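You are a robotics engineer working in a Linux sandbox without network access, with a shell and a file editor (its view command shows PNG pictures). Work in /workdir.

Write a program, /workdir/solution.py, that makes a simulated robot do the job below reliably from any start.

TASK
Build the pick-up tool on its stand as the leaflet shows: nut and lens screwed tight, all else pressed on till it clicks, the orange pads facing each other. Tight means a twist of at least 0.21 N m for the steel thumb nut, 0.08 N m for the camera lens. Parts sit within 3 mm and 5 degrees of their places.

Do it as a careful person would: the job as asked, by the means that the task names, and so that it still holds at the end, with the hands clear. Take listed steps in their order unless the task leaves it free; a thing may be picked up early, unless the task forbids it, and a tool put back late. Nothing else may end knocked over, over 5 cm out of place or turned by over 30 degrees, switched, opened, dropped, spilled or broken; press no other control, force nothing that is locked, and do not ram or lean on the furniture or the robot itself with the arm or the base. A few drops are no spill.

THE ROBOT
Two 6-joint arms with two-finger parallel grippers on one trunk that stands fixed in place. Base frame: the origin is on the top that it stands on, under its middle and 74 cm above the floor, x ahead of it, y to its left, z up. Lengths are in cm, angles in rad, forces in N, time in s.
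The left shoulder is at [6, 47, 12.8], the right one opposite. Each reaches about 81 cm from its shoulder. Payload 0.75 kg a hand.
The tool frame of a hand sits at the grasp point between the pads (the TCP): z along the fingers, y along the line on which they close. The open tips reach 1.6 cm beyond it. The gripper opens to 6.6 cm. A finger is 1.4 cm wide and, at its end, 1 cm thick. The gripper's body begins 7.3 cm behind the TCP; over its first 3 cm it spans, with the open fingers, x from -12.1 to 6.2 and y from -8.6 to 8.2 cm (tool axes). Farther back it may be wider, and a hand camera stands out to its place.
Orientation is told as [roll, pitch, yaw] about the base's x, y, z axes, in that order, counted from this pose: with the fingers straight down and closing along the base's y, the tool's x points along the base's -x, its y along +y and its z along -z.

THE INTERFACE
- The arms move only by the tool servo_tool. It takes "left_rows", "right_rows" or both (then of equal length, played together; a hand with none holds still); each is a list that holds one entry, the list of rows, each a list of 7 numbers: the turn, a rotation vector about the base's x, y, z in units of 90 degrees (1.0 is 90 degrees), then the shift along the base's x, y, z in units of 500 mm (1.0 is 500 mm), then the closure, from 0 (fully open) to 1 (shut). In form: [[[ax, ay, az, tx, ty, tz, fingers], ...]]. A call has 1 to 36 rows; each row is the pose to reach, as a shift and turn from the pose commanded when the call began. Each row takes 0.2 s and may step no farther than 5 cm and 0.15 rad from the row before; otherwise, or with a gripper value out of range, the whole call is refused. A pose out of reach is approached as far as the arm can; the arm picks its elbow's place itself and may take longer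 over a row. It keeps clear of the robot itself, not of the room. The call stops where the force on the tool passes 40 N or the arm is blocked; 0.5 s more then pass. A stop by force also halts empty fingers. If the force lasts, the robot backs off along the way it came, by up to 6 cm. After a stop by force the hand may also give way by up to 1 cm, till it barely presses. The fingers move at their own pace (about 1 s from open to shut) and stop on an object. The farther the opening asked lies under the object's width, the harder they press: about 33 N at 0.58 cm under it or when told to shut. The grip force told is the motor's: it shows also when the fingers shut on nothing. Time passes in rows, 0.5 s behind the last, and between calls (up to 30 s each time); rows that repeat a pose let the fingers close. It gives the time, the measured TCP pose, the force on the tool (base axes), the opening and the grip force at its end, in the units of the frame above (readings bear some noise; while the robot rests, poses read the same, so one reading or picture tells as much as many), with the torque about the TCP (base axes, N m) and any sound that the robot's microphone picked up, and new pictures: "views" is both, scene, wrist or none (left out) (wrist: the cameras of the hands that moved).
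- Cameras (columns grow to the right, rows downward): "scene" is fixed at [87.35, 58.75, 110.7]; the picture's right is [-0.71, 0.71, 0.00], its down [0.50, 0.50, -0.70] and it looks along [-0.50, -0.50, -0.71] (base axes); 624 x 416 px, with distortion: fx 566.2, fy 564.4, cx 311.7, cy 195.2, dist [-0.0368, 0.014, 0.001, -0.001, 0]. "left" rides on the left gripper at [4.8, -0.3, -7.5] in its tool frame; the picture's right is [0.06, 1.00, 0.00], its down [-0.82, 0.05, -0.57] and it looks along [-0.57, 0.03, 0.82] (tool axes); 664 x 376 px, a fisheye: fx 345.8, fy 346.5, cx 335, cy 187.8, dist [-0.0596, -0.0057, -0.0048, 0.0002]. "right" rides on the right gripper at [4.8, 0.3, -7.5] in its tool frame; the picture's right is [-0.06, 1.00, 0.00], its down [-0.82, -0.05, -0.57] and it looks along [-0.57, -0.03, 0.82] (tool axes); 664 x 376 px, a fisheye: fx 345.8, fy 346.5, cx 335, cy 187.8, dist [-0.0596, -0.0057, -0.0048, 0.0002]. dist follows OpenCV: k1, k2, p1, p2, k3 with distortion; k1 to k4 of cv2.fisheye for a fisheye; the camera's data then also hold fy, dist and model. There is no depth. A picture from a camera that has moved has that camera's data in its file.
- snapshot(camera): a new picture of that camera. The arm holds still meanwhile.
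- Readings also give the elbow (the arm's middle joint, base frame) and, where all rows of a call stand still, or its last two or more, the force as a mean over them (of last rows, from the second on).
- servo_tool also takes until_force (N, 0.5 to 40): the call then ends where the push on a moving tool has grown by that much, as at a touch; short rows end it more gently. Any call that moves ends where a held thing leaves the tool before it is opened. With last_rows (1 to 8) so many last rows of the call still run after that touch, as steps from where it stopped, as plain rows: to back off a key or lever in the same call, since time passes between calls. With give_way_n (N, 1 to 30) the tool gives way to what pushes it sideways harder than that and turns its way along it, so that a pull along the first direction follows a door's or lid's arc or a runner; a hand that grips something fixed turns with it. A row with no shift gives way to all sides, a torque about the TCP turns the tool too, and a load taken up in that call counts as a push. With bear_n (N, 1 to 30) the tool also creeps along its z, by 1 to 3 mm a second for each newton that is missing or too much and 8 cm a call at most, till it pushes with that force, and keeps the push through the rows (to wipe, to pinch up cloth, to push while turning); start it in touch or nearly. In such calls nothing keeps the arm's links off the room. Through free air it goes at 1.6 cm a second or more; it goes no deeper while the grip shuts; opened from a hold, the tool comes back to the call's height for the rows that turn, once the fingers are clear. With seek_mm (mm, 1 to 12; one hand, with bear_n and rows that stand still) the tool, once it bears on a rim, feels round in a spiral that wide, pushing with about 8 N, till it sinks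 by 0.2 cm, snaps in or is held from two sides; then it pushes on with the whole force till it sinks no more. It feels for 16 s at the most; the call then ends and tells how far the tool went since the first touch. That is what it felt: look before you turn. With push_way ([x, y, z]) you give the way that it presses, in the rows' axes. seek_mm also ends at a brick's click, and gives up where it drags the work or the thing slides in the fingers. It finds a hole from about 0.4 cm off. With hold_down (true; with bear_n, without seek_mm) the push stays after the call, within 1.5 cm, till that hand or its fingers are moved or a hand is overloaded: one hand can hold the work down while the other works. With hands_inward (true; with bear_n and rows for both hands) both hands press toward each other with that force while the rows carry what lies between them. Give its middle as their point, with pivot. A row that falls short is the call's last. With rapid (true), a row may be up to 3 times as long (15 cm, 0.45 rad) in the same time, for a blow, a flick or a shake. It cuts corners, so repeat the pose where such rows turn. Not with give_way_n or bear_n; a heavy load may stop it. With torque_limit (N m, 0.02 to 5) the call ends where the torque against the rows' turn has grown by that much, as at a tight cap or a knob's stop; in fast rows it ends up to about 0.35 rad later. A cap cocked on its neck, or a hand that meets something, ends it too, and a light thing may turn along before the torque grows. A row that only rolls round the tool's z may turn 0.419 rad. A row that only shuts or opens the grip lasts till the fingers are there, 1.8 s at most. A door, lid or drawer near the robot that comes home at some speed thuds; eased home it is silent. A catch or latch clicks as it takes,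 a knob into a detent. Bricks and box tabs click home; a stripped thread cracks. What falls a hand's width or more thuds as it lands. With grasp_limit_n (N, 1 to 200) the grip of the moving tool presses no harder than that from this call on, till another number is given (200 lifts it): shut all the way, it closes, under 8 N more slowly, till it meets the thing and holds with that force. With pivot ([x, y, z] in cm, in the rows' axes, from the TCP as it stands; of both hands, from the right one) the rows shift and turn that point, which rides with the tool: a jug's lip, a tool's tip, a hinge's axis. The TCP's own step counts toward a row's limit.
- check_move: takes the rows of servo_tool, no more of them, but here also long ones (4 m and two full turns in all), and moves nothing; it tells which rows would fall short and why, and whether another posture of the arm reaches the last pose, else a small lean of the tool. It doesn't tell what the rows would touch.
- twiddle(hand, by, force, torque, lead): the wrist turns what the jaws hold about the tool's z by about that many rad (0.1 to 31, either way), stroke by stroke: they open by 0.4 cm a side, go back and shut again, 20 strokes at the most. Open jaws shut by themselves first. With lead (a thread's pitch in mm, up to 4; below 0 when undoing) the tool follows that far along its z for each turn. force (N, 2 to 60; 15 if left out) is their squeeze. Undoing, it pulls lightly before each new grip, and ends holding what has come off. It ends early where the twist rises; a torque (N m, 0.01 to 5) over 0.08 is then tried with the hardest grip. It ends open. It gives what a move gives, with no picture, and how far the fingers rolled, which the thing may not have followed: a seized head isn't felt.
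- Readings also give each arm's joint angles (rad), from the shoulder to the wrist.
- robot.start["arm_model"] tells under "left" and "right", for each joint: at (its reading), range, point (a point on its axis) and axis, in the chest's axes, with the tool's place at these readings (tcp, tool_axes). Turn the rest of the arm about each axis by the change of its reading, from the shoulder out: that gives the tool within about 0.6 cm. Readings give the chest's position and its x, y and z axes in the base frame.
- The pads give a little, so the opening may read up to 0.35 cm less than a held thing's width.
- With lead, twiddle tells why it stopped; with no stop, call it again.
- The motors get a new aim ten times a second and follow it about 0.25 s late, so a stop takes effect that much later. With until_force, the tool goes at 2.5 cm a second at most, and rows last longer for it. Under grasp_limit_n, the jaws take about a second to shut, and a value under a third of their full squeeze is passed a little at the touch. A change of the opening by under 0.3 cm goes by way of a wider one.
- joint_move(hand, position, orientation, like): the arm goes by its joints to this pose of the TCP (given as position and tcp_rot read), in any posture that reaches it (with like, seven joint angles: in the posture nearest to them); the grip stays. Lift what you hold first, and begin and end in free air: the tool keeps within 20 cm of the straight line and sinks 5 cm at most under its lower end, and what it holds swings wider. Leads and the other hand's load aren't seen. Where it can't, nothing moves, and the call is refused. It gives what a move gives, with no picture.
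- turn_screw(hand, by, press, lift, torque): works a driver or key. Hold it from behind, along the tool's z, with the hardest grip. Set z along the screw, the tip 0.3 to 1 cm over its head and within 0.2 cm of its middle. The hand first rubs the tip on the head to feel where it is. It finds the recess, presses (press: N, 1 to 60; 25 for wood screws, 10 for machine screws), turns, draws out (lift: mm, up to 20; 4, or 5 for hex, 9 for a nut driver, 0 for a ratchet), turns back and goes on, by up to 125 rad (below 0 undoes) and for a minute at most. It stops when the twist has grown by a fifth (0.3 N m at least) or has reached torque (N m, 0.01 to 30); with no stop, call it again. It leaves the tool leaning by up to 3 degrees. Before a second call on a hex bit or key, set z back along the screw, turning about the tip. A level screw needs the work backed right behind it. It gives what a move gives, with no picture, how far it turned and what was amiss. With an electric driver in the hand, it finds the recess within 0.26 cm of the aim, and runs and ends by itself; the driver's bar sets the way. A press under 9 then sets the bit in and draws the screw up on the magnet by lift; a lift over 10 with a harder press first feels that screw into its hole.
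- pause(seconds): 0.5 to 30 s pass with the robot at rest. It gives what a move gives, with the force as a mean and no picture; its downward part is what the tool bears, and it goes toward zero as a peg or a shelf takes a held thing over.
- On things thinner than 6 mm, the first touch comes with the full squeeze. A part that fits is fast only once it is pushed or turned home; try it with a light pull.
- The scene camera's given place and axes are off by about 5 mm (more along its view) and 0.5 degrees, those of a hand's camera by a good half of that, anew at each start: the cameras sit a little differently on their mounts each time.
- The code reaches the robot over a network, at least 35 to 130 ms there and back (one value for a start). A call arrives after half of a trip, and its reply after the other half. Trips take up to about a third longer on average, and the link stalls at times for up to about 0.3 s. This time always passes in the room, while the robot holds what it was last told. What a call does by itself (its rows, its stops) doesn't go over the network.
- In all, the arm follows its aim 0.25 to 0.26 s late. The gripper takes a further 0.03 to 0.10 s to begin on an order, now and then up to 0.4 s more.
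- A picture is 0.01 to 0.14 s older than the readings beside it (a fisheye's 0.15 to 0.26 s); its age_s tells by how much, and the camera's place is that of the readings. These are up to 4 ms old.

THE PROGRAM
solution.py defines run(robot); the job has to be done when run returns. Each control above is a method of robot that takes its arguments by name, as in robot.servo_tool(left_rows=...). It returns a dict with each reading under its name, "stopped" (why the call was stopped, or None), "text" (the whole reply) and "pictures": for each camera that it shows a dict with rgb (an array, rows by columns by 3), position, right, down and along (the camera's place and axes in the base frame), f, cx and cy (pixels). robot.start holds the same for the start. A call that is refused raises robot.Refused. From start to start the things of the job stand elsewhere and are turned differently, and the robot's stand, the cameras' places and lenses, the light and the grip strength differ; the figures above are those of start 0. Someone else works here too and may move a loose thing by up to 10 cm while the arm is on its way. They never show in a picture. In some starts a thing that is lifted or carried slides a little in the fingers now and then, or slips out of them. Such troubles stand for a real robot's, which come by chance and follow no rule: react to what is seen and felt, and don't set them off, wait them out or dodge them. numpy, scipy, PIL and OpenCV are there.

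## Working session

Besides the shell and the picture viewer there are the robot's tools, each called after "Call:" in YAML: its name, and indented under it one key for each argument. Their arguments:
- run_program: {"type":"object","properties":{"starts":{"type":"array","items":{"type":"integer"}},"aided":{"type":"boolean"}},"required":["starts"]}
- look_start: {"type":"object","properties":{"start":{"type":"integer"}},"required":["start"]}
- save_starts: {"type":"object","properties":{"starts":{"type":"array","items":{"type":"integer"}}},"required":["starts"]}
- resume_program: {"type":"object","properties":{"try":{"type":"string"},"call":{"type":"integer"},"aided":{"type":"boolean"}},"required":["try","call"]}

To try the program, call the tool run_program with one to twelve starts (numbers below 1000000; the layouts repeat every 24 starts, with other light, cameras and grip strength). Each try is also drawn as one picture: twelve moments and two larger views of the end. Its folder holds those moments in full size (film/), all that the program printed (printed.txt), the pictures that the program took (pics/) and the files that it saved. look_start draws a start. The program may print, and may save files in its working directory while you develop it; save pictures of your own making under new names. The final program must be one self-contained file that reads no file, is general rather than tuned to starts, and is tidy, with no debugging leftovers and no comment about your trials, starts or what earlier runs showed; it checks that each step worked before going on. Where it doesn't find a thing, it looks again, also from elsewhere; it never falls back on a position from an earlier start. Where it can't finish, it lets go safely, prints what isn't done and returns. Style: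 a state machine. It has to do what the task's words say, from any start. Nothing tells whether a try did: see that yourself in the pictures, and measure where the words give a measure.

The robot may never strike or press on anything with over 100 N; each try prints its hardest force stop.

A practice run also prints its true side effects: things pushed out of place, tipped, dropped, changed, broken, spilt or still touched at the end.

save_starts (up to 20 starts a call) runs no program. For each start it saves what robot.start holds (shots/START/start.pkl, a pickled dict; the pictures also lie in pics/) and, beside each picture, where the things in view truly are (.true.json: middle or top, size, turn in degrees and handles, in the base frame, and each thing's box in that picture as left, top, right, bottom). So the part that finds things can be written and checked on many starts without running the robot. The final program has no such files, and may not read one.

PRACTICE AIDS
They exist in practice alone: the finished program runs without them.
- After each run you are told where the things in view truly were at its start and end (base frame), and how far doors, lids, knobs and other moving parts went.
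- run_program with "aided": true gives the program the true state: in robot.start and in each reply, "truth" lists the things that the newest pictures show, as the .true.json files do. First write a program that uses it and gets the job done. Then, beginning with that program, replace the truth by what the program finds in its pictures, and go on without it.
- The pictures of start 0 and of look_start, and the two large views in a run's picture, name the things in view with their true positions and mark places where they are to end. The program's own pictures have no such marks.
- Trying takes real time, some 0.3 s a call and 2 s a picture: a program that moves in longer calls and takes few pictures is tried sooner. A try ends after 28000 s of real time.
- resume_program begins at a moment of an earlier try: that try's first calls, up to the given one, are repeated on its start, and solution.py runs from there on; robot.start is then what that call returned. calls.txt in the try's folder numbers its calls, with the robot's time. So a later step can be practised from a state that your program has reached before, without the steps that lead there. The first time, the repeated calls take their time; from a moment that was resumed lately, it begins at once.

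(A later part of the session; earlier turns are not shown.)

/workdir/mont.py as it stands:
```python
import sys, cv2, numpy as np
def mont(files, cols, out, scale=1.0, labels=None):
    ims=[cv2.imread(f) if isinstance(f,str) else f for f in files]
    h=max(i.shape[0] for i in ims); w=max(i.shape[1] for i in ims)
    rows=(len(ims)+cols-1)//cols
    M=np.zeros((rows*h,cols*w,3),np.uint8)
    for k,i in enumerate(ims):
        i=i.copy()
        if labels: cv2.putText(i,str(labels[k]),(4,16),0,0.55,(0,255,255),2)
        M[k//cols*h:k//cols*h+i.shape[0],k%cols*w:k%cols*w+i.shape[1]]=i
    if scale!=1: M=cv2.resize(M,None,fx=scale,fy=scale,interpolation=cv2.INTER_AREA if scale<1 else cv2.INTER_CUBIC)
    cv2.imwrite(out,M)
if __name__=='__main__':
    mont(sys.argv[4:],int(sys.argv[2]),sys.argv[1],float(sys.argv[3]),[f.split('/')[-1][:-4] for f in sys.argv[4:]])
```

```bash
cd /workdir; cat src/a_base.py src/b_shape.py src/b_models.py src/d_kin.py
```

```text
import cv2
import numpy as np
from scipy.spatial.transform import Rotation

# ----------------------------------------------------------------------------------------
# Poses (4x4 matrices, cm) and twists (turn, shift)
# ----------------------------------------------------------------------------------------

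DEG = np.pi / 180
X, Y, Z = np.eye(3)
DOWN = np.diag([-1.0, 1.0, -1.0])


def turn(vector):
    return cv2.Rodrigues(np.asarray(vector, float))[0]


def turn_vector(matrix):
    return Rotation.from_matrix(matrix).as_rotvec()


def pose(position=(0, 0, 0), rotation=None):
    out = np.eye(4)
    out[:3, 3] = position
    if rotation is not None:
        out[:3, :3] = rotation
    return out


def flat(x, y, z=0.0, yaw=0.0):
    return pose((x, y, z), turn(Z * yaw))


def inverse(p):
    return pose(-p[:3, :3].T @ p[:3, 3], p[:3, :3].T)


def apply(p, points):
    return np.asarray(points, float) @ p[:3, :3].T + p[:3, 3]


def moved(p, twist):
    """The pose after a twist given in its own axes."""
    return p @ pose(twist[3:], turn(twist[:3]))


def twist_between(a, b):
    d = inverse(a) @ b
    return np.r_[turn_vector(d[:3, :3]), d[:3, 3]]


def adjoint(p):
    """Carries a twist from the axes of p into the axes that p is given in."""
    out = np.zeros((6, 6))
    out[:3, :3] = out[3:, 3:] = p[:3, :3]
    out[3:, :3] = np.cross(p[:3, 3], p[:3, :3].T).T
    return out


def yaw_of(p):
    return np.arctan2(p[1, 0], p[0, 0])


def wrap(angle, period=2 * np.pi):
    return (angle + period / 2) % period - period / 2


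def unit(v):
    return v / (np.linalg.norm(v, axis=-1, keepdims=True) + 1e-12)


def spread(turns_deg, shifts):
    """Covariance of a twist from its standard deviations."""
    return np.diag(np.r_[np.ones(3) * turns_deg * DEG, np.ones(3) * shifts] ** 2)
# ----------------------------------------------------------------------------------------
# Solid models made of boxes and upright round pieces
# ----------------------------------------------------------------------------------------


def box(material, size_x, size_y, z0, z1, x=0.0, y=0.0):
    return [(material, False, x, y, z0, z1, size_x / 2, size_y / 2)]


def disc(material, diameter, z0, z1, x=0.0, y=0.0, bore=0.0):
    return [(material, True, x, y, z0, z1, diameter / 2, bore / 2)]


def rim(material, size_x, size_y, wall, z0, z1, x=0.0, y=0.0):
    pieces = []
    for side in (-1, 1):
        pieces += box(material, size_x, wall, z0, z1, x, y + side * (size_y - wall) / 2)
        pieces += box(material, wall, size_y - 2 * wall, z0, z1, x + side * (size_x - wall) / 2, y)
    return pieces


class Shape:
    """Pieces that rays can be cast at, and whose edges can be listed for a point of view."""

    def __init__(self, pieces, step=0.2):
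        self.pieces = pieces
        self.material = np.array([MATERIALS.index(p[0]) for p in pieces])
        self.round = np.array([p[1] for p in pieces])
        self.x, self.y, self.z0, self.z1, self.a, self.b = np.array([p[2:] for p in pieces], float).T
        half_y = np.where(self.round, self.a, self.b)
        self.lows = np.c_[self.x - self.a, self.y - half_y, self.z0]
        self.highs = np.c_[self.x + self.a, self.y + half_y, self.z1]
        self.low, self.high = self.lows.min(0), self.highs.max(0)
        self.step = step
        self.fixed_edges = [edge for i in range(len(pieces)) for edge in self._edges(i)]

    def _line(self, start, end):
        n = max(1, round(np.linalg.norm(end - start) / self.step))
        share = (np.arange(n)[:, None] + 0.5) / n
        return np.c_[start + share * (end - start), np.tile(unit(end - start), (n, 1))]

    def _edges(self, i):
        """Rows of a point and the edge's direction there."""
        low, high = self.lows[i], self.highs[i]
        if self.round[i]:
            for radius in (r for r in (self.a[i], self.b[i]) if r > 0):
                n = max(10, round(2 * np.pi * radius / self.step))
                c, s = np.cos(np.arange(n) * 2 * np.pi / n), np.sin(np.arange(n) * 2 * np.pi / n)
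                for z in [high[2]] + [low[2]] * bool(high[2] - low[2] > 0.05):
                    yield np.c_[self.x[i] + radius * c, self.y[i] + radius * s, 0 * c + z, -s, c, 0 * c]
            return
        ends = [{high[k]} if high[k] - low[k] < 0.05 else {low[k], high[k]} for k in range(3)]
        for k in range(3):
            for u in ends[(k + 1) % 3] if len(ends[k]) > 1 else ():
                for v in ends[(k + 2) % 3]:
                    yield self._line(np.roll([low[k], u, v], k), np.roll([high[k], u, v], k))

    def edges(self, eye):
        rows = list(self.fixed_edges)
        for i in np.flatnonzero(self.round & (self.z1 - self.z0 > 0.15)):
            away = eye[:2] - (self.x[i], self.y[i])
            if np.hypot(*away) > self.a[i] * 1.01:
                for side in (-1, 1):
                    angle = np.arctan2(away[1], away[0]) + side * np.arccos(self.a[i] / np.hypot(*away))
                    foot = np.array([self.x[i] + self.a[i] * np.cos(angle),
                                     self.y[i] + self.a[i] * np.sin(angle), self.z0[i]])
                    rows.append(self._line(foot, foot + Z * (self.z1[i] - self.z0[i])))
        rows = np.vstack(rows)
        return rows[:, :3], rows[:, 3:]

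    def cast(self, eye, rays):
        """For each ray: how many of its lengths away it hits, which piece, and which face (2 is level)."""
        rays = np.where(np.abs(rays) < 1e-9, 1e-9, rays)
        t0 = (self.lows - eye)[None] / rays[:, None]
        t1 = (self.highs - eye)[None] / rays[:, None]
        near, far = np.minimum(t0, t1), np.maximum(t0, t1)
        enter, leave, face = near.max(2), far.min(2), near.argmax(2)
        k = self.round
        if k.any():
            offset = eye[:2] - np.c_[self.x[k], self.y[k]]
            square = (rays[:, :2] ** 2).sum(1)[:, None]
            middle = -(rays[:, :2] @ offset.T) / square
            miss = (offset ** 2).sum(1) - middle ** 2 * square
            outer = np.sqrt(np.maximum(self.a[k] ** 2 - miss, 0) / square)
            inner = np.sqrt(np.maximum(self.b[k] ** 2 - miss, 0) / square)
            start = np.maximum(near[:, k, 2], middle - outer)
            side = np.where(start > near[:, k, 2], 0, 2)
            in_bore = np.abs(start - middle) < inner
            enter[:, k] = np.where(in_bore, middle + inner, start)
            leave[:, k] = np.minimum(far[:, k, 2], middle + outer)
            face[:, k] = np.where(in_bore, 1, side)
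        enter[(enter >= leave) | (enter < 0)] = np.inf
        piece = enter.argmin(1)
        rows = np.arange(len(rays))
        return enter[rows, piece], piece, face[rows, piece]
TABLE_COLOUR = np.array([110.0, 140.0, 170.0])
COLOURS = {  # side, top
    "alu": ((130, 130, 135), (185, 182, 185)),
    "steel": ((95, 110, 120), (170, 165, 160)),
    "stand": ((55, 62, 72), (75, 85, 100)),
    "black": ((30, 32, 35), (45, 45, 48)),
    "white": ((170, 172, 172), (235, 240, 240)),
    "red": ((150, 40, 40), (190, 60, 55)),
    "blue": ((35, 70, 160), (55, 100, 195)),
    "green": ((40, 120, 55), (70, 160, 85)),
    "orange": ((215, 100, 35), (220, 110, 45)),
    "brass": ((120, 105, 35), (190, 150, 55)),
    "yellow": ((175, 165, 45), (205, 195, 70)),
    "glass": ((45, 45, 95), (45, 45, 95)),
    "slate": ((75, 90, 110), (140, 140, 155)),
    "socket": ((45, 43, 42), (70, 66, 64)),
    "hole": ((40, 40, 42), (40, 40, 42)),
}
MATERIALS = list(COLOURS)
FACE_COLOURS = np.array(list(COLOURS.values()), float)
# ----------------------------------------------------------------------------------------
# The arm's kinematics (six joints; the left arm's turning joints are mirrored to the right's sense)
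# ----------------------------------------------------------------------------------------

UPPER_ARM = np.array([5.95, 0.0, 30.0])
FOREARM = 30.0
HAND = 19.98


def chain(shoulder, q):
    """The tool's pose, and a point on and the direction of each joint's axis."""
    waist = turn(Z * q[0])
    upper = waist @ turn(Y * q[1])
    fore = upper @ turn(Y * q[2])
    rolled = fore @ turn(Z * q[3])
    tool = rolled @ turn(Y * q[4]) @ turn(Z * q[5])
    elbow = shoulder + upper @ UPPER_ARM
    wrist = elbow + fore[:, 2] * FOREARM
    points = np.array([shoulder, shoulder, elbow, wrist, wrist, wrist])
    axes = np.array([Z, waist[:, 1], waist[:, 1], fore[:, 2], rolled[:, 1], tool[:, 2]])
    return pose(wrist + tool[:, 2] * HAND, tool), points, axes


def joints_for(shoulder, tool):
    wrist = tool[:3, 3] - tool[:3, 2] * HAND - shoulder
    upper, slant = np.linalg.norm(UPPER_ARM), np.arctan2(UPPER_ARM[0], UPPER_ARM[2])
    bend = np.arccos(np.clip((wrist @ wrist - upper ** 2 - FOREARM ** 2) / (2 * upper * FOREARM), -1, 1))
    lift = (np.arctan2(np.hypot(*wrist[:2]), wrist[2]) - slant
            - np.arctan2(FOREARM * np.sin(bend), upper + FOREARM * np.cos(bend)))
    waist = np.arctan2(wrist[1], wrist[0])
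    rest = (turn(Z * waist) @ turn(Y * (lift + bend + slant))).T @ tool[:3, :3]
    return np.array([waist, lift, bend + slant, np.arctan2(rest[1, 2], rest[0, 2]),
                     np.arccos(np.clip(rest[2, 2], -1, 1)), np.arctan2(rest[2, 1], -rest[2, 0])])
```

```bash
cd /workdir; cat src/c_view.py
```

```text
# ----------------------------------------------------------------------------------------
# Pictures, and fitting a model's edges to them
# ----------------------------------------------------------------------------------------


class Lens:
    """The fisheye model of a hand's camera."""

    def __init__(self, picture):
        self.focal = np.array([picture["f"], picture["fy"]], float)
        self.centre = np.array([picture["cx"], picture["cy"]], float)
        self.dist = np.array(picture["dist"], float)
        self.height, self.width = picture["rgb"].shape[:2]
        self.angles = np.linspace(0, 1.25, 600)
        self.radii = self._radius(self.angles)
        self.grid = np.dstack(np.meshgrid(np.arange(self.width), np.arange(self.height))).astype(float)
        self.grid_rays = self.rays(self.grid)

    def _radius(self, angle):
        s = angle * angle
        k = self.dist
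        return angle * (1 + s * (k[0] + s * (k[1] + s * (k[2] + s * k[3]))))

    def project(self, points):
        r = np.hypot(points[..., 0], points[..., 1]) + 1e-12
        scale = self._radius(np.minimum(np.arctan2(r, points[..., 2]), 1.4)) / r
        return points[..., :2] * scale[..., None] * self.focal + self.centre

    def rays(self, pixels):
        d = (np.asarray(pixels, float) - self.centre) / self.focal
        r = np.hypot(d[..., 0], d[..., 1]) + 1e-12
        angle = np.interp(r, self.radii, self.angles)
        return np.concatenate([d * (np.sin(angle) / r)[..., None], np.cos(angle)[..., None]], -1)


def sample(image, pixels, how=cv2.INTER_LINEAR):
    """The image's values at an array of pixel positions; zero outside it."""
    rows = np.asarray(pixels, np.float32).reshape(-1, 2)
    padded = np.zeros((-(-max(len(rows), 1) // 256) * 256, 2), np.float32)
    padded[:len(rows)] = rows
    values = cv2.remap(image, padded.reshape(-1, 256, 2), None, how)
    return values.reshape(len(padded), -1)[:len(rows)].reshape(np.shape(pixels)[:-1] + image.shape[2:])


class View:
    """One picture of a hand's camera, with its colours scaled so that the bench has a set colour."""

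    FINGER = [[(0.55, -0.03, 1.65), (-0.6, -0.03, 1.65), (0.55, 0.15, 1.65), (-0.9, -0.03, -6.5),
               (0.9, 3.3, -3.8), (0.9, 3.3, -7.0), (1.3, 0.0, -7.0)],
              [(1.3, 0.7, -3.6), (2.0, 0.7, -3.9), (2.9, 0.7, -5.2), (1.3, 3.2, -3.6), (2.0, 2.6, -3.9),
               (2.9, 2.3, -5.2), (2.9, 0.1, -7.4), (2.9, 4.0, -7.4), (0.9, 0.0, -6.0)]]

    def __init__(self, picture, lens, mount, opening):
        self.lens = lens
        self.clear = self._clear_part(mount, opening)
        rgb = picture["rgb"].astype(np.float32)
        some = rgb[::4, ::4][self.clear[::4, ::4] > 0]
        bluish = some[(some[:, 2] > 1.12 * some[:, 0] + 4) & (some[:, 1] > some[:, 0]) & (some[:, 1] > 70)]
        bench = np.median(bluish if len(bluish) > 200 else some, axis=0)
        self.image = rgb * (TABLE_COLOUR / bench).astype(np.float32)
        smooth = cv2.GaussianBlur(self.image, (0, 0), 0.6)
        self.slope_x = cv2.Scharr(smooth, cv2.CV_32F, 1, 0, scale=1 / 32)
        self.slope_y = cv2.Scharr(smooth, cv2.CV_32F, 0, 1, scale=1 / 32)

    def _clear_part(self, mount, opening):
        """The part of the picture that neither the fingers nor the lens's rim hide."""
        lens = self.lens
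        clear = (lens.grid_rays[..., 2] > np.cos(1.03)).astype(np.uint8)
        share = np.linspace(0, 1, 8)[:, None, None, None]
        for side in (-1, 1):
            for corners in self.FINGER:
                corners = apply(inverse(mount), (np.array(corners) + (0, opening / 2, 0)) * (1, side, 1))
                pixels = lens.project(corners[:, None] * share + corners * (1 - share)).reshape(-1, 2)
                cv2.fillConvexPoly(clear, cv2.convexHull(pixels.round().astype(np.int32)), 0)
        return cv2.erode(clear, np.ones((7, 7), np.uint8), borderValue=0)


class Outline:
    """The edge points of a shape that a view can see, with the colour step expected across each."""

    def __init__(self, view, shape, seen_at, hiders=(), on_table=False):
        lens = view.lens
        back = inverse(seen_at)
        eye = back[:3, 3]
        points, along = shape.edges(eye)
        local = apply(seen_at, points)
        pixels = lens.project(local)
        keep = sample(view.clear, pixels, cv2.INTER_NEAREST) > 0
        points, along, local, pixels = points[keep], along[keep], local[keep], pixels[keep]
        distance = np.linalg.norm(local, axis=1)
        keep = shape.cast(eye, unit(points - eye))[0] > distance - 0.08
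        stretch = lens.project(local + 0.01 * along @ seen_at[:3, :3].T) - pixels
        normals = unit(stretch)[:, ::-1] * (1, -1)
        sides, depths = [], []
        for side in (-1, 1):
            reach, piece, face = shape.cast(eye, lens.rays(pixels + side * 1.2 * normals) @ seen_at[:3, :3])
            sides.append(np.where(np.isfinite(reach), shape.material[piece] * 3 + face, -1))
            depths.append(np.minimum(reach, 1e3))
            for other, other_at in hiders:
                rays = lens.rays(pixels + side * 3 * normals) @ other_at[:3, :3]
                keep &= other.cast(inverse(other_at)[:3, 3], rays)[0] > distance
        keep &= (sides[0] != sides[1]) | (np.abs(depths[0] - depths[1]) > 1)
        colours = [np.where((s < 0)[:, None], TABLE_COLOUR, FACE_COLOURS[s // 3, 1 * (s % 3 == 2)]) for s in sides]
        known = (sides[0] // 3 != sides[1] // 3) & (on_table | (np.minimum(*sides) >= 0))
        contrast = (colours[1] - colours[0]) * known[:, None]
        self.contrast = (unit(contrast) * (np.linalg.norm(contrast, axis=1, keepdims=True) > 60))[keep]
        self.weight = np.minimum(np.linalg.norm(stretch, axis=1) * 100 * shape.step / 4, 1)[keep]
        self.points, self.pixels, self.normals = points[keep], pixels[keep], normals[keep]

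    def strength(self, view, shifts):
        """How strong a matching edge the picture has at each point, for each shift of the points."""
        at = self.pixels[:, None] + shifts
        slope = (sample(view.slope_x, at) * self.normals[:, :1, None]
                 + sample(view.slope_y, at) * self.normals[:, 1:, None])
        size = np.linalg.norm(slope, axis=2)
        agree = np.einsum("nsc,nc->ns", slope, self.contrast) / (size + 1e-6)
        agree = np.where(self.contrast.any(1)[:, None], np.clip(0.6 + agree, 0.1, 1), 1)
        return size * agree * (sample(view.clear, at, cv2.INTER_NEAREST) > 0)


def pixel_jacobian(lens, seen_at, points):
    """How the points' pixels move with a twist of the shape."""
    local = apply(seen_at, points)
    pixels = lens.project(local)
    by_shift = np.stack([(lens.project(local + 1e-4 * seen_at[:3, k]) - pixels) / 1e-4 for k in range(3)], 2)
    return np.concatenate([np.cross(points[:, None], by_shift), by_shift], 2)


class Fit:
    """A shape's pose in a camera's frame, refined on the picture's edges from a guess with a covariance."""

    NOISE = 1.2

    def __init__(self, view, shape, guess, doubt, search=0, hiders=(), on_table=False, start=None):
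        self.view, self.guess, self.prior = view, guess, np.linalg.inv(doubt)
        self.seen_at = guess if start is None else start
        self.information, self.pull, self.support, self.count = np.zeros((6, 6)), np.zeros(6), 0.0, 0.0
        for stage, widths in enumerate([()] * bool(search) + [(4, 3, 2.5, 2), (2, 1.5, 1.2, 1), (1, 0.8, 0.7, 0.7)]):
            self.outline = Outline(view, shape, self.seen_at, hiders, on_table)
            if len(self.outline.points) < 8:
                self.support = 0.0
                return
            if widths:
                self._refine(widths)
            else:
                self._search(search)
        self.doubt = np.linalg.inv(self.prior + self.information)

    def _search(self, reach):
        """Slides the whole outline over the picture and takes the best place."""
        outline = self.outline
        steps = np.arange(-reach, reach + 0.1, 1.5)
        shifts = np.dstack(np.meshgrid(steps, steps)).reshape(-1, 2)
        few = np.linspace(0, len(outline.points) - 1, min(160, len(outline.points))).astype(int)
        for name in ("points", "pixels", "normals", "contrast", "weight"):
            setattr(outline, name, getattr(outline, name)[few])
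        strength = outline.strength(self.view, shifts)
        score = outline.weight @ (strength / (strength + 8))
        best = shifts[np.argmax(score * (1 - 0.15 * (shifts ** 2).sum(1) / reach ** 2))]
        jacobian = pixel_jacobian(self.view.lens, self.seen_at, outline.points).reshape(-1, 6) / np.sqrt(len(few))
        wanted = np.tile(best, len(few)) / np.sqrt(len(few))
        step = np.linalg.solve(jacobian.T @ jacobian + self.prior, jacobian.T @ wanted)
        self.seen_at = moved(self.seen_at, step)

    def _refine(self, widths):
        outline, lens = self.outline, self.view.lens
        offsets = np.arange(-2.5 * widths[0] - 1, 2.5 * widths[0] + 1.1, 0.5)
        profile = outline.strength(self.view, outline.normals[:, None] * offsets[:, None])
        before, here, after = profile[:, :-2], profile[:, 1:-1], profile[:, 2:]
        peak = (here > before) & (here >= after) & (here > 1.5)
        place = offsets[1:-1] + 0.25 * (before - after) / np.minimum(before - 2 * here + after, -1e-6) * peak
        worth = peak * here ** 2 / (here ** 2 + 6.0 ** 2)
        for width in widths:
            jacobian = np.einsum("nk,nkj->nj", outline.normals, pixel_jacobian(lens, self.seen_at, outline.points))
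            now = ((lens.project(apply(self.seen_at, outline.points)) - outline.pixels) * outline.normals).sum(1)
            miss = place - now[:, None]
            belief = worth * np.exp(-0.5 * (miss / width) ** 2)
            total = belief.sum(1) + 1e-9
            weight = outline.weight * total / (total + 0.25)
            residual = (belief * miss).sum(1) / total
            scaled = jacobian.T * weight / max(self.NOISE, width) ** 2
            self.information = scaled @ jacobian
            step = np.linalg.solve(self.information + self.prior,
                                   scaled @ residual + self.prior @ twist_between(self.seen_at, self.guess))
            self.pull = scaled @ residual - self.information @ step
            self.seen_at = moved(self.seen_at, step)
        self.count = outline.weight.sum()
        self.support = outline.weight @ belief.max(1) / self.count
        self.residual, self.weight = residual, weight
```

```bash
cd /workdir; cat dev/load.py dev/dims.py dev/lib0.py
```

```text
import sys,glob,pickle,json,time
sys.path.insert(0,'/workdir'); sys.path.insert(0,'/workdir/dev')
from mont import mont
ORDER=[l.strip() for l in open('/workdir/src/ORDER') if l.strip()]
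for _f in ORDER: exec(compile(open('/workdir/src/'+_f).read(),'/workdir/src/'+_f,'exec'))
np.set_printoptions(precision=2,suppress=True,linewidth=170)
def read_pose(r,h): return pose(r[h+'_position'],Rotation.from_euler('xyz',r[h+'_tcp_rot']).as_matrix()@DOWN)
def cam_pose(p):
    u,_,v=np.linalg.svd(np.array([p['right'],p['down'],p['along']],float).T); return pose(p['position'],u@v)
def nominal_mount(h):
    s=1 if h=='right' else -1
    u,_,v=np.linalg.svd(np.array([[-.06*s,.998,0],[-.817,-.049*s,-.575],[-.574,-.034*s,.818]]).T); return pose((4.75,.29*s,-7.55),u@v)
_L={}
def mkview(r,h):
    p=r['pictures'][h]; k=(p['f'],p['cx'])
    if k not in _L: _L[k]=Lens(p)
    v=View(p,_L[k],nominal_mount(h),r[h+'_gripper_width']); v.read=read_pose(r,h); v.cam=v.read@nominal_mount(h); v.h=h; v.r=r; v.rgb=p['rgb']; return v
def old_views(runs=('005_start2','006_start2')):
    out={}
    for run in runs:
        for i,e in enumerate(pickle.load(open(f'/workdir/runs/{run}/log.pkl','rb'))):
            for h in ['left','right']:
                if h in e['r'].get('pictures',{}): out[f'{run[:3]}.{i}{h[0]}']=mkview(e['r'],h)
    return out
def draw(v,items,size=None,zoom=2,centre=None,on_table=False):
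    """items: (shape, seen_at[, colour]); size: crop around first item"""
    pts=[(Outline(v,it[0],it[1]).pixels,it[2] if len(it)>2 else (0,0,255)) for it in items]
    im=np.ascontiguousarray(v.rgb[...,::-1]); o=np.zeros(2); wh=np.array([664,376])*zoom
    if size:
        P=pts[0][0] if len(pts[0][0]) else np.array([[330.,180]]); c=(P.min(0)+P.max(0))/2; wh=np.array(size if np.ndim(size) else (size,size)); zoom=min(wh/(P.max(0)-P.min(0)+24)); o=c-wh/2/zoom
    im=cv2.warpAffine(im,np.array([[1/zoom,0,o[0]],[0,1/zoom,o[1]]]),tuple(int(k) for k in wh),flags=cv2.INTER_CUBIC|cv2.WARP_INVERSE_MAP)
    for P,c in pts:
        for u in (P-o)*zoom: cv2.circle(im,(int(u[0]*16),int(u[1]*16)),16,c,-1,cv2.LINE_AA,4)
    return np.ascontiguousarray(im[::-1,::-1])
def rectify(v,seen_at,z,xr,yr,res=0.02):
    xs,ys=np.meshgrid(np.arange(xr[0],xr[1],res),np.arange(yr[1],yr[0],-res))
    uv=v.lens.project(apply(seen_at,np.dstack([xs,ys,0*xs+z]))).astype(np.float32)
    im=cv2.remap(np.ascontiguousarray(v.rgb[...,::-1]),uv,None,cv2.INTER_CUBIC)
    for x in range(int(xr[0]),int(xr[1])+1):
        for y in range(int(yr[0]),int(yr[1])+1):
            cv2.drawMarker(im,(int(round((x-xr[0])/res)),int(round((yr[1]-y)/res))),(0,0,255) if x%5==0 and y%5==0 else (0,200,0),cv2.MARKER_CROSS,7)
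    return im
from load import *
from scipy.spatial import cKDTree
def piece_table(sh): return np.c_[sh.x,sh.y,sh.z0,sh.z1,sh.a,sh.b]
def point_derivs(sh,pts):
    """piece index and d point / d piece params (n,3,6)"""
    n=len(pts); best=np.full(n,9.); idx=np.zeros(n,int); D=np.zeros((n,3,6))
    for i in range(len(sh.pieces)):
        dx=pts[:,0]-sh.x[i]; dy=pts[:,1]-sh.y[i]; u=(pts[:,2]-sh.z0[i])/(sh.z1[i]-sh.z0[i]); inz=(u>-1e-6)&(u<1+1e-6); onz=(abs(u)<1e-6)|(abs(u-1)<1e-6)
        d=np.zeros((n,3,6)); d[:,0,0]=1; d[:,1,1]=1; d[:,2,2]=1-u; d[:,2,3]=u
        if sh.round[i]:
            r=np.hypot(dx,dy)+1e-9; oa=abs(r-sh.a[i])<1e-6; ob=(abs(r-sh.b[i])<1e-6)
            ok=inz&(oa|ob&onz)
            d[:,0,4]=dx/r*oa; d[:,1,4]=dy/r*oa; d[:,0,5]=dx/r*ob; d[:,1,5]=dy/r*ob
        else:
            ux=dx/sh.a[i]; uy=dy/sh.b[i]
            ok=inz&(abs(ux)<1+1e-6)&(abs(uy)<1+1e-6)&((abs(abs(ux)-1)<1e-6)*1+(abs(abs(uy)-1)<1e-6)+onz>=2)
            d[:,0,4]=ux; d[:,1,5]=uy
        idx[ok]=i; D[ok]=d[ok]
    return idx,D
def calibrate(model,par,obs,iters=5,step=0.2,verbose=True):
    """par: name->(value,sigma); obs: list of dict(v,guess,doubt,start,search,hiders,on_table)"""
    names=[k for k in par if par[k][1]>0]; val={k:par[k][0] for k in par}
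    for it in range(iters):
        sh=Shape(model(val),step); T0=piece_table(sh)
        dT=np.stack([(piece_table(Shape(model({**val,k:val[k]+1e-3}),5))-T0)/1e-3 for k in names],2)
        H=np.diag([1/par[k][1]**2 for k in names]); b=H@np.array([par[k][0]-val[k] for k in names]); keep=[]
        for o in obs:
            f=Fit(o['v'],sh,o['guess'],o['doubt'],o.get('search',0) if o.get('start') is None else 0,o.get('hiders',()),o.get('on_table',True),o.get('start'))
            o['fit']=f; o['start']=f.seen_at
            if f.support<o.get('min',0.3): continue
            ol=f.outline; J=np.einsum('nk,nkj->nj',ol.normals,pixel_jacobian(o['v'].lens,f.seen_at,ol.points))
            idx,D=point_derivs(sh,ol.points); K=np.einsum('nk,nkp,npq->nq',J[:,3:],D,dT[idx])
            w=f.weight/f.NOISE**2; A=(J.T*w)@J+f.prior; B=(J.T*w)@K; bj=(J.T*w)@f.residual+f.prior@twist_between(f.seen_at,f.guess)
            H+=(K.T*w)@K-B.T@np.linalg.solve(A,B); b+=(K.T*w)@f.residual-B.T@np.linalg.solve(A,bj); keep.append((o,A,B))
        d=np.linalg.solve(H,b)*1.2
        for o,A,B in keep: o['start']=moved(o['start'],-np.linalg.solve(A,B@d))
        for k,x in zip(names,d): val[k]+=x
    sd=np.sqrt(np.diag(np.linalg.inv(H)))
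    if verbose:
        print(' '.join(f'{k}={val[k]:.3f}({s*1000:.0f})' for k,s in zip(names,sd)))
        print('support',np.array([o['fit'].support for o in obs]))
    return val,Shape(model(val),step)
def hand_doubt(v,g,rot=3,sh=.6):
    A=adjoint(inverse(g)@inverse(nominal_mount(v.h))); return A@spread(rot,sh)@A.T
def plate(p):
    t=p['t']; z=t+p['rh']; w=p['w']
    return (box('alu',p['L'],p['W'],0,t)+disc('alu',p['boss'],t,p['H'])+disc('hole',p['hole'],p['H'],p['H']+.01)+disc('hole',p['ph'],t,t+.01,0,p['py'])
      +disc('red',p['ring'],t,t+.02,p['rx'],p['ny'])+disc('blue',p['ring'],t,t+.02,p['bx'],p['ny'])
      +disc('brass',p['nd'],t,t+p['nh'],p['rx'],p['ny'])+disc('brass',p['nd'],t,t+p['nh'],p['bx'],p['ny'])
      +rim('alu',p['cs'],p['cs'],w,t,z,p['cx'],0)+rim('alu',p['gl'],p['gw'],w,t,z,p['gx'],p['gy'])+rim('alu',p['vl'],p['vw'],w,t,z,p['vx'],p['vy']))
PLATE=dict(L=(19,0),W=(9.6,0),t=(.6,.2),rh=(.6,.2),w=(.3,.1),boss=(3.6,.3),H=(2.4,0),hole=(.7,.1),ph=(.6,.1),py=(2.6,.1),ring=(1.8,.1),rx=(-2.6,.1),bx=(.8,.1),ny=(-3.8,.1),nd=(.6,.1),nh=(.8,.3),cs=(4.65,.2),cx=(-6.7,.2),gl=(5.85,.2),gw=(3.25,.2),gx=(6.3,.2),gy=(-1.8,.2),vl=(5.65,.2),vw=(2.45,.2),vx=(6.3,.2),vy=(3.3,.2))
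def stand(p):
    H=p['H'];t=p['bt']
    o=box('stand',p['bl'],p['bw'],0,t)+disc('stand',p['cd'],t,H-p['dt'])+disc('steel',p['dd'],H-p['dt'],H)+disc('steel',p['sd'],H,H+p['sh'])+disc('steel',p['pd'],H,H+p['ph'],0,2.6)+box('yellow',p['ll'],p['lw'],t,t+.01,0,p['ly'])
    for s in(-1,1): o+=box('stand',p['wt'],p['ww'],t,H,s*p['wx'])+box('stand',p['tl'],p['tw'],0,p['tt'],s*(p['bl']+p['tl'])/2)+disc('steel',p['scd'],p['tt'],p['tt']+.25,s*p['scx'])
    return o
STAND=dict(H=(4.5,.3),bt=(.8,.3),bl=(16,.4),bw=(9,.4),cd=(4.4,.5),dt=(.6,.2),dd=(6.2,.2),sd=(.6,.05),sh=(4,.5),pd=(.5,.05),ph=(1.4,.3),ll=(6.8,.4),lw=(1.3,.2),ly=(-3.7,.3),wt=(1,.1),ww=(7.8,.2),wx=(7.1,.2),tl=(2,.3),tw=(2,.3),tt=(.3,.1),scd=(.9,.2),scx=(9,.3))
def nut(p): return disc('steel',p['cd'],0,p['ch'])+disc('steel',p['d'],p['ch'],p['H'])+disc('hole',p['hole'],p['H'],p['H']+.01)
NUT=dict(cd=(1.8,.3),ch=(.5,.2),d=(2.8,.05),H=(1.92,.03),hole=(.65,.1))
def coupling(p): return disc('steel',p['sd'],0,p['sh'])+disc('blue',p['d'],p['sh'],p['H'])+disc('hole',p['hole'],p['H'],p['H']+.01)
COUPLING=dict(sd=(1.3,.1),sh=(1.3,.3),d=(1.4,.04),H=(2.52,.03),hole=(.6,.1))
def lens(p): return disc('black',p['td'],0,p['th'])+disc('black',p['kd'],p['th'],p['kh'])+disc('black',p['bd'],p['kh'],p['H'])+disc('glass',p['gd'],p['H'],p['H']+.01)
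LENS=dict(td=(2.5,0),th=(.5,.3),kd=(3.9,.04),kh=(1.6,.4),bd=(3.4,.2),H=(3.6,.04),gd=(2.9,.2))
def ringlight(p): return disc('black',p['d'],0,p['h'],bore=p['b'])+disc('black',p['d2'],p['h'],p['H'],bore=p['b'])+disc('yellow',p['lo'],p['H'],p['H']+.01,bore=p['li'])
RING=dict(d=(5.8,.04),h=(1,.3),b=(3.5,.2),d2=(5.2,.3),H=(1.6,.04),lo=(4.8,.2),li=(4.1,.2))
def diffuser(p): return disc('white',p['d'],0,p['h'],bore=5.3)+disc('white',p['d'],p['h'],p['H'],bore=p['b'])
DIFF=dict(d=(5.75,.05),h=(.8,.2),H=(1.12,.03),b=(3.1,.2))
def camera(p):
    o=box('black',4,4,0,p['h'])+disc('steel',p['d'],p['h'],p['H'],bore=p['b'])
    for s in(-1,1): o+=box('yellow',p['ll'],.02,p['l0'],p['l1'],0,2*s)+box('yellow',.02,p['ll'],p['l0'],p['l1'],2*s,0)
    return o
CAMERA=dict(h=(4.5,.3),d=(3.1,.2),H=(5,.04),b=(2.5,.2),ll=(2.8,.3),l0=(1.9,.4),l1=(3.1,.4))
def gbody(p):
    o=box('slate',5.2,2.6,0,p['h'])
    for s in(-1,1): o+=rim('socket',p['sx'],p['sy'],p['w'],p['h'],p['H'],s*p['x'])+box('black',p['ll'],.02,p['l0'],p['l1'],0,1.3*s)
    return o
GBODY=dict(h=(3.2,.3),sx=(1.7,.2),sy=(2.1,.2),w=(.3,.1),H=(4,.04),x=(1.6,.2),ll=(3.8,.3),l0=(1.5,.4),l1=(2.3,.4))
def vacuum(p):
    o=box('brass',5,1.8,0,p['h'])
    for s in(-1,1): o+=disc('steel',p['d'],p['h'],p['sh'],s*p['x'])+disc('steel',p['td'],p['sh'],p['H'],s*p['x'])
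    return o
VACUUM=dict(h=(2,.3),d=(1,.1),sh=(5.4,.3),x=(1.7,.1),td=(.55,.1),H=(6.12,.04))
def finger(p): return box('steel',p['x'],p['y'],0,p['H'])+box('orange',p['t'],p['py'],p['p0'],p['p1'],(p['x']+p['t'])/2)
FINGER=dict(x=(1,.1),y=(1.4,.04),H=(4.4,.04),t=(.3,.1),py=(1.4,.1),p0=(2.9,.3),p1=(4.3,.2))
def cup(p): return disc('green',p['d0'],0,p['h0'])+disc('green',p['d1'],p['h0'],p['h1'])+disc('green',p['d'],p['h1'],p['H'])
CUP=dict(d0=(1.2,.2),h0=(1.1,.3),d1=(1.5,.2),h1=(1.6,.2),d=(1.8,.04),H=(1.92,.03))
def rest(p):
    o=box('steel',9,4,0,p['h'])
    for s in(-1,1): o+=rim('steel',p['sx'],p['sy'],p['w'],p['h'],p['H'],s*p['x'])
    return o
REST=dict(h=(.5,.2),sx=(1.9,.2),sy=(2.1,.2),w=(.3,.1),H=(1.4,.04),x=(2.2,.3))

def lens(p): return disc('black',p['td'],0,p['th'])+disc('black',p['kd'],p['th'],p['kh'])+disc('black',p['bd'],p['kh'],p['gh'])+disc('black',p['bd'],p['gh'],p['H'],bore=p['gd'])+disc('glass',p['gd'],p['gh'],p['gh']+.01)
LENS=dict(td=(2.5,0),th=(.8,.3),kd=(3.88,.04),kh=(1.9,.4),bd=(3.4,.2),H=(3.6,0),gd=(2.95,.2),gh=(3.3,.2))
CAMERA=dict(h=(4.45,.3),d=(3.3,.2),H=(5,0),b=(2.6,.2),ll=(2.8,.3),l0=(2.0,.4),l1=(3.2,.4))
GBODY=dict(h=(3.2,.3),sx=(1.68,.2),sy=(2.08,.2),w=(.3,.1),H=(4,0),x=(1.62,.2),ll=(3.8,.3),l0=(1.4,.4),l1=(2.1,.4))
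VACUUM.update(H=(6.1,0),h=(2.35,.2),x=(1.62,.1)); RING.update(H=(1.6,0),h=(.9,.2)); DIFF.update(H=(1.1,0)); FINGER.update(H=(4.4,0)); CUP.update(H=(1.9,0)); COUPLING.update(H=(2.5,0),sh=(1.45,.2)); NUT.update(H=(1.9,0),cd=(1.6,0),ch=(.6,.2))
def rest(p):
    o=box('steel',9,4,0,p['h'])
    for s in 'ab': o+=rim('steel',p['sx'],p['sy'],p['w'],p['h'],p['H'],p[s])
    return o
REST=dict(h=(.5,.2),sx=(1.7,.2),sy=(2.1,.2),w=(.3,.1),H=(1.4,0),a=(2.1,.3),b=(-2.1,.3))
import numpy as np, cv2, pickle, time, os
from scipy.spatial.transform import Rotation as Rot
R0=np.diag([-1.,1,-1])
def rv(w): return Rot.from_rotvec(w).as_matrix()
def lg(R): return Rot.from_matrix(R).as_rotvec()
def down(yaw,pitch=0): return rv([0,0,np.radians(yaw)])@rv([0,np.radians(pitch),0])@R0
def pose(r,h):
    return np.array(r[h+'_position']), Rot.from_euler('xyz',r[h+'_tcp_rot']).as_matrix()@R0
CAM=np.array([4.75,0,-7.55])
class A:
    def __init__(s,robot):
        s.robot=robot; s.r=robot.start; s.g={'left':0,'right':0}; s.log=[]
        s.cmd={h:pose(s.r,h) for h in s.g}
        s.rec('start',{},robot.start)
    def rec(s,tag,kw,r):
        s.log.append(dict(tag=tag,kw=kw,r=r,cmd=dict(s.cmd)))
    def save(s): pickle.dump(s.log,open('log.pkl','wb'))
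    def rows(s,h,poses):
        p0,Ra=s.cmd[h]
        return [[[float(x) for x in [*(lg(R@Ra.T)/(np.pi/2)),*((p-p0)/50),s.g[h]]] for p,R in poses]]
    def play(s,h,poses,views='none',tag='',**k):
        rows=s.rows(h,poses)
        s.r=s.robot.servo_tool(**{h+'_rows':rows},views=views,**k)
        s.cmd[h]=poses[-1]
        if s.r['stopped'] or 'out of reach' in s.r['text']: print(tag,'STOP',s.r['stopped'],[l for l in s.r['text'].split('\n') if len(l)>90]); s.cmd[h]=pose(s.r,h)
        s.rec(tag,dict(h=h,**k),s.r)
        return s.r
    def line(s,h,p,R,step=3,hold=2):
        p0,Ra=s.cmd[h]; d=np.array(p,float)-p0; w=lg(R@Ra.T)
        n=int(max(np.linalg.norm(d)/step,np.linalg.norm(w)/0.13))+1
        return [(p0+d*i/n,rv(w*i/n)@Ra) for i in list(range(1,n+1))+[n]*hold]
    def go(s,h,p,R,views='none',tag='',step=3,hold=2,**k):
        return s.play(h,s.line(h,p,R,step,hold),views,tag,**k)
    def check(s,h,p,R):
        return s.robot.check_move(**{h+'_rows':s.rows(h,[(np.array(p,float),R)])})
SIGN={'left':np.array([-1,1,1,-1,1,-1.]),'right':np.ones(6)}
SH={'left':np.array([6,47,12.8]),'right':np.array([6,-47,12.8])}
def Rz(a): return rv([0,0,a])
def Ry(a): return rv([0,a,0])
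def fk(h,q):
    A=Rz(q[0])@Ry(q[1]); B=A@Ry(q[2]); R=B@Rz(q[3])@Ry(q[4])@Rz(q[5])
    return SH[h]+A@[5.95,0,30]+B[:,2]*30+R[:,2]*19.98,R
def ik(h,p,R):
    w=p-R[:,2]*19.98-SH[h]; r=np.hypot(w[0],w[1]); L1=np.hypot(5.95,30); al=np.arctan2(5.95,30)
    g=np.arccos(np.clip((w@w-L1**2-900)/(60*L1),-1,1))
    q=[np.arctan2(w[1],w[0]),np.arctan2(r,w[2])-np.arctan2(30*np.sin(g),L1+30*np.cos(g))-al,g+al]
    M=(Rz(q[0])@Ry(q[1]+q[2])).T@R
    return np.array(q+[np.arctan2(M[1,2],M[0,2]),np.arccos(M[2,2]),np.arctan2(M[2,1],-M[2,0])])
def joints(r,h): return np.array(r[h+'_joint angles'])[[0,1,3,4,5,6]]*SIGN[h]
```

View /workdir/start0/pics/000_scene.png

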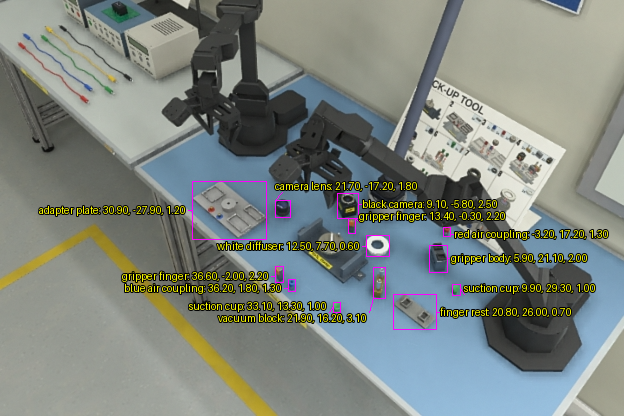

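```bash
cd /workdir; ls shots/2 shots/2/pics; python3 -c "
import json
d=json.load(open('shots/2/pics/000_scene.true.json')) if __import__('os').path.exists('shots/2/pics/000_scene.true.json') else None
print(json.dumps(d)[:3500])
"; cat lay.py; cat dev/e2.py; cat dev/t4.py; cat dev/fing.py
```

```text
shots/2:
pics
start.pkl

shots/2/pics:
000_left.json
000_left.png
000_left.true.json
000_right.json
000_right.png
000_right.true.json
000_scene.json
000_scene.png
000_scene.true.json
{"time_s": 0.0, "things": [{"name": "adapter plate", "centre": [4.2, 18.1, 1.2], "size": [19.0, 9.6, 2.4], "yaw": -98.0, "tilt": 0, "foot_top_z": [0.0, 2.4], "box": [204, 260, 331, 356]}, {"name": "steel thumb nut", "centre": [34.8, -1.5, 1.0], "size": [2.8, 2.8, 1.9], "yaw": 118.0, "tilt": 0, "foot_top_z": [0.0, 1.9], "box": [258, 142, 271, 156]}, {"name": "red air coupling", "centre": [36.9, -11.4, 1.3], "size": [1.4, 1.4, 2.5], "yaw": 116.0, "tilt": 0, "foot_top_z": [0.0, 2.5], "box": [293, 118, 300, 131]}, {"name": "blue air coupling", "centre": [27.9, 16.1, 1.3], "size": [1.4, 1.4, 2.5], "yaw": 130.0, "tilt": 0, "foot_top_z": [0.0, 2.5], "box": [202, 202, 211, 216]}, {"name": "black camera", "centre": [41.3, 19.1, 2.5], "size": [4.0, 4.0, 5.0], "yaw": -55.0, "tilt": 0, "foot_top_z": [0.0, 5.0], "box": [144, 155, 175, 187]}, {"name": "camera lens", "centre": [27.8, 5.3, 1.8], "size": [3.9, 3.9, 3.6], "yaw": -47.0, "tilt": 0, "foot_top_z": [0.0, 3.6], "box": [245, 170, 265, 193]}, {"name": "ring light", "centre": [16.6, 23.7, 0.8], "size": [5.8, 5.8, 1.6], "yaw": -102.0, "tilt": 0, "foot_top_z": [0.0, 1.6], "box": [185, 256, 219, 287]}, {"name": "white diffuser", "centre": [19.2, 13.9, 0.6], "size": [5.8, 5.7, 1.1], "yaw": -22.0, "tilt": 0, "foot_top_z": [0.0, 1.1], "box": [225, 220, 258,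 249]}, {"name": "gripper body", "centre": [1.0, -15.8, 2.0], "size": [5.2, 2.6, 4.0], "yaw": 166.0, "tilt": 0, "foot_top_z": [0.0, 4.0], "box": [414, 200, 443, 235]}, {"name": "vacuum block", "centre": [24.9, -1.9, 3.1], "size": [5.0, 1.8, 6.1], "yaw": 93.0, "tilt": 0, "foot_top_z": [0.0, 6.1], "box": [280, 155, 306, 188]}, {"name": "gripper finger", "centre": [25.2, -39.0, 2.2], "size": [1.3, 1.4, 4.4], "yaw": 92.0, "tilt": 0, "foot_top_z": [0.0, 4.4], "box": [422, 90, 432, 109]}, {"name": "suction cup", "centre": [9.3, -34.0, 1.0], "size": [1.8, 1.8, 1.9], "yaw": -90.0, "tilt": 0, "foot_top_z": [0.0, 1.9], "box": [458, 148, 467, 159]}, {"name": "gripper finger", "centre": [12.2, -22.7, 2.2], "size": [1.3, 1.4, 4.4], "yaw": -109.0, "tilt": 0, "foot_top_z": [0.0, 4.4], "box": [408, 154, 419, 170]}, {"name": "suction cup", "centre": [36.0, -40.1, 1.0], "size": [1.8, 1.8, 1.9], "yaw": 149.0, "tilt": 0, "foot_top_z": [0.0, 1.9], "box": [393, 73, 401, 83]}, {"name": "leaflet", "centre": [50.8, -7.9, 13.3], "size": [42.0, 19.3, 26.5], "yaw": -88.0, "tilt": 0, "foot_top_z": [0.0, 26.5], "box": [131, -29, 346, 167]}, {"name": "finger rest", "centre": [14.2, -31.0, 0.7], "size": [9.0, 4.0, 1.4], "yaw": -90.0, "tilt": 0, "foot_top_z": [0.0, 1.4], "box": [413, 141, 430, 157]}]}
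import json,pickle,numpy as np,cv2
from mont import mont
ims=[]
for s in range(24):
    th={}
    for c in ['scene','left','right']:
        for t in json.load(open(f'shots/{s}/pics/000_{c}.true.json'))['things']:
            th[(t['name'],tuple(t['centre']))]=t
    d=pickle.load(open(f'shots/{s}/start.pkl','rb'))
    print(s,len(th),'L',d['left_position'],'R',d['right_position'],'cam',d['pictures']['scene']['position'],round(d['pictures']['scene']['f']), d['arm_model']['left']['point'][1], d['arm_model']['right']['point'][1])
    if s<4 : 
        for t in th.values(): print('    ',t)
    im=np.full((330,620,3),255,np.uint8)
    P=lambda x,y:(int(310-y*4.5),int(270-x*4.5))
    for k in range(-60,61,10):
        cv2.line(im,P(-15,k),P(60,k),(235,235,235)); cv2.line(im,P(k,-70),P(k,70),(235,235,235))
    cv2.circle(im,P(0,0),22,(0,0,0))
    for h in ['left','right']:
        p=d['arm_model'][h]['point'][1]; cv2.circle(im,P(p[0],p[1]),45,(0,0,0))
    for t in th.values():
        x,y,z=t['centre']; a=np.radians(t['yaw']); sx,sy,_=t['size']
        R=np.array([[np.cos(a),-np.sin(a)],[np.sin(a),np.cos(a)]])
        pts=[P(*(np.array([x,y])+R@np.array([i*sx/2,j*sy/2]))) for i,j in[(-1,-1),(1,-1),(1,1),(-1,1)]]
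        cv2.polylines(im,[np.array(pts)],True,(200,0,0))
        cv2.putText(im,''.join(w[0] for w in t['name'].split())+t['name'].split()[-1][1:3],P(x+2,y),0,0.4,(0,0,200))
    ims.append(im)
mont(ims[:12],3,'v/lay0.png',1,list(range(12)))
mont(ims[12:],3,'v/lay1.png',1,list(range(12,24)))
def run(robot):
    a=A(robot); t0=time.time()
    a.go('right',[33,-40,28],down(0))
    h='left'
    a.go(h,[20,20,20],down(0))
    def stair(h,tag):
        q0=ik(h,*a.cmd[h])
        for k in [1,2,3,4,5,6,5,4,3,2,1,0,-1,-2,-3,-4,-5,-6,-5,-4,-3,-2,-1,0,1,2,3,4]:
            P=fk(h,q0+0.004*k); a.play(h,[P,P],tag=tag)
        for i in range(3):
            a.r=robot.pause(seconds=2); a.rec(tag,dict(h=h),a.r)
        a.go(h,*fk(h,q0))
    # reach map
    for hh,p in [('left',[12,-5,8]),('left',[8.3,-3,8]),('left',[12,1,13]),('left',[7.6,36.2,1.6]),('left',[10.2,35.1,1.6]),('left',[-1.4,9,1.6]),('left',[7.9,4.8,1.6]),('left',[12.5,31.5,2])]:
        az=np.degrees(np.arctan2(p[1]-SH[hh][1],p[0]-6))
        for d in range(-150,151,50):
            r=a.check(hh,p,down(az+d)); print(p,round(az+d),{k:v for k,v in r.items() if k!='text'} if d==0 and p[0]==12 else '',r['text'][:260].replace('\n',' '))
    print('time',time.time()-t0)
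    stair(h,'s0')
    for p,yaw,pit in [([7,18,12],0,10),([4,18,10],40,10),([2,18,7],-40,0),([4,22,9],-90,0),([4,18,14],-90,10),([4,18,14],-130,10),([0,18,9],-180,0),([0,18,11],-230,0),([4,18,12],-130,-20),([4,20,12],-60,-25)]:
        a.go(h,p,down(yaw,pit),'wrist','plate')
    a.go(h,[14,10,18],down(-60))
    for p,yaw,pit in [([13,-5,14],-60,0),([13,-5,14],-90,0),([14,-5,13],0,0),([16,-5,13],45,0),([16,-5,12],80,0),([14,-3,12],-45,-20),([13,-5,12],-45,0)]:
        a.go(h,p,down(yaw,pit),'wrist','stand')
    stair(h,'s1')
    a.go(h,[20,14,14],down(-45))
    for p,yaw,pit in [([19.2,13.9,5],-60,0),([19.2,13.9,4.5],-60,-25),([16.6,23.7,5],-60,0),([16.6,23.7,4.5],-60,-25),([27.9,16.1,6],-60,0),([27.9,16.1,5],-60,-25),([27.8,8,8],-60,0),([27.8,5.3,6],-60,-25),([34.8,-1.5,8],-60,0),([34.8,-1.5,4],-60,0),([34.8,-1.5,4],-60,-25),([30,0,12],-60,0),([24.9,-1.9,9],0,0),([24.9,-1.9,8],0,-25),([36,19,12],0,0),([41.3,19.1,8],-30,-20),([41.3,19.1,8],-120,0),([40,19.1,9],-200,0)]:
        a.go(h,p,down(yaw,pit),'wrist','part')
    a.go(h,[30,30,25],down(0))
    h='right'
    a.go(h,[18,-15,18],down(45))
    for p,yaw,pit in [([13,-5,14],60,0),([13,-5,14],90,0),([14,-5,13],0,0),([16,-5,13],-45,0),([16,-5,12],-80,0),([14,-7,12],45,-20),([13,-5,12],45,0)]:
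        a.go(h,p,down(yaw,pit),'wrist','stand')
    a.go(h,[13,-20,14],down(45))
    for p,yaw,pit in [([12.2,-22.7,7],60,-20),([12.2,-22.7,7],150,-10),([12.2,-22.7,7],240,0),([1,-15.8,9],240,0),([1,-17,7],250,-10),([1,-15.8,9],100,0)]:
        a.go(h,p,down(yaw,pit),'wrist','part') if abs(yaw-np.degrees(np.arctan2(a.cmd[h][1][1,0],a.cmd[h][1][0,0]))%360+180)<1e9 else 0
    a.go(h,[20,-35,14],down(45))
    stair(h,'s2')
    for g in [0.25,0.5,0.75,1.0]:
        a.g[h]=g; a.g['left']=g
        P=a.cmd[h]; a.play(h,[P]*3,'wrist','grip'); a.play('left',[a.cmd['left']]*3,'wrist','grip')
    a.save()
from dims import *
V=old_views()
SH={'left':np.array([6,47,12.8]),'right':np.array([6,-47,12.8])}
xs=pickle.load(open('xs.pkl','rb'))
def cam(x,v): return chain(SH[v.h],joints_for(SH[v.h],v.read)+x[:6])[0]@moved(nominal_mount(v.h),x[6:12])
P=flat(1,-15.8,0,166*DEG); obs=[]
GBODY.update(h=(3.7,.5),H=(4.5,.5),l0=(2,.5),l1=(2.8,.5))
for n,v in V.items():
    g=inverse(cam(xs[v.h],v))@P; d=np.linalg.norm(g[:3,3]); uv=v.lens.project(apply(g,[0,0,2]))
    if d<30 and sample(v.clear,uv[None])[0]>0: obs.append(dict(v=v,guess=g,doubt=hand_doubt(v,g,.3,.1)+spread([.01,.01,1],[.12,.12,.03]),search=12,n=n,d=d,min=.4))
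obs.sort(key=lambda o:o['d']); print([o['n'] for o in obs])
val,sh=calibrate(gbody,GBODY,obs,10,0.1)
print('dz',np.array([(cam(xs[o['v'].h],o['v'])@o['start'])[2,3] for o in obs]))
mont([draw(o['v'],[(sh,o['start'])],310) for o in obs[:12]],6,'/workdir/v/a.png')
import sys; sys.path.insert(0,'/workdir/dev')
from crop import *
np.set_printoptions(precision=2,suppress=True)
P=[x for x in pics() if x[0].startswith('006') and x[1]=='right'][-4:]
p=dict(P[0][2]); p.update(position=[4.75,.29,-7.55],right=[-.06,.998,0],down=[-.817,-.049,-.575],along=[-.574,-.034,.818])
def tri(obs):
    A=np.zeros((3,3));b=np.zeros(3)
    for side,w,uv in obs:
        d=ray(p,uv)[0]; d/=np.linalg.norm(d); o=np.array(p['position'])-[0,side*w/2,0]
        d[1]*=side;o[1]*=side
        M=np.eye(3)-np.outer(d,d);A+=M;b+=M@o
    return np.linalg.solve(A,b)
print('near',tri([(1,4.97,(427,125)),(1,1.7,(372,127)),(-1,4.97,(255,135)),(-1,1.7,(311,130))]))
print('far',tri([(1,4.97,(424,153)),(1,1.7,(370,158)),(-1,4.97,(260,162)),(-1,1.7,(313,162))]))
def iy(uv,y):
    d=ray(p,uv)[0];o=np.array(p['position']);return o+d*(y-o[1])/d[1]
print('inner bottom',iy((486,375),2.485),iy((219,375),-2.485),iy((410,375),.85),iy((285,375),-.85))
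print('hole top',tri([(1,4.97,(448,178)),(1,1.7,(383,182)),(-1,4.97,(238,190)),(-1,1.7,(302,186))]))
print('notch',tri([(1,4.97,(537,273)),(1,1.7,(449,292)),(-1,4.97,(160,290)),(-1,1.7,(248,299))]))
print('knuckle root',tri([(1,4.97,(533,217)),(1,1.7,(445,221)),(-1,4.97,(152,232)),(-1,1.7,(240,230))]))
print('knuckle outer top',tri([(1,1.7,(590,198)),(1,0.02,(1190-664,204)),(-1,1.7,(100,222)),(-1,0.02,(815-664,221))]))
print('knuckle outer mid',tri([(1,1.7,(628,270)),(1,0.02,(1240-664,280)),(-1,1.7,(66,285)),(-1,0.02,(778-664,290))]))
print('outer line',tri([(1,4.97,(577,194)),(-1,4.97,(90,222))]),tri([(1,1.7,(538,202)),(-1,1.7,(150,222))]),tri([(1,0.02,(1155-664,205)),(-1,0.02,(860-664,221))]))
Q={n:p for n,h,p,r in pics()}
print([n for n in Q if n.startswith('006')])
mont([Q[n]['rgb'][...,::-1] for n in ['006.33l','006.37l','006.45l','006.108r']],2,'/workdir/v/a.png',1.4)
```

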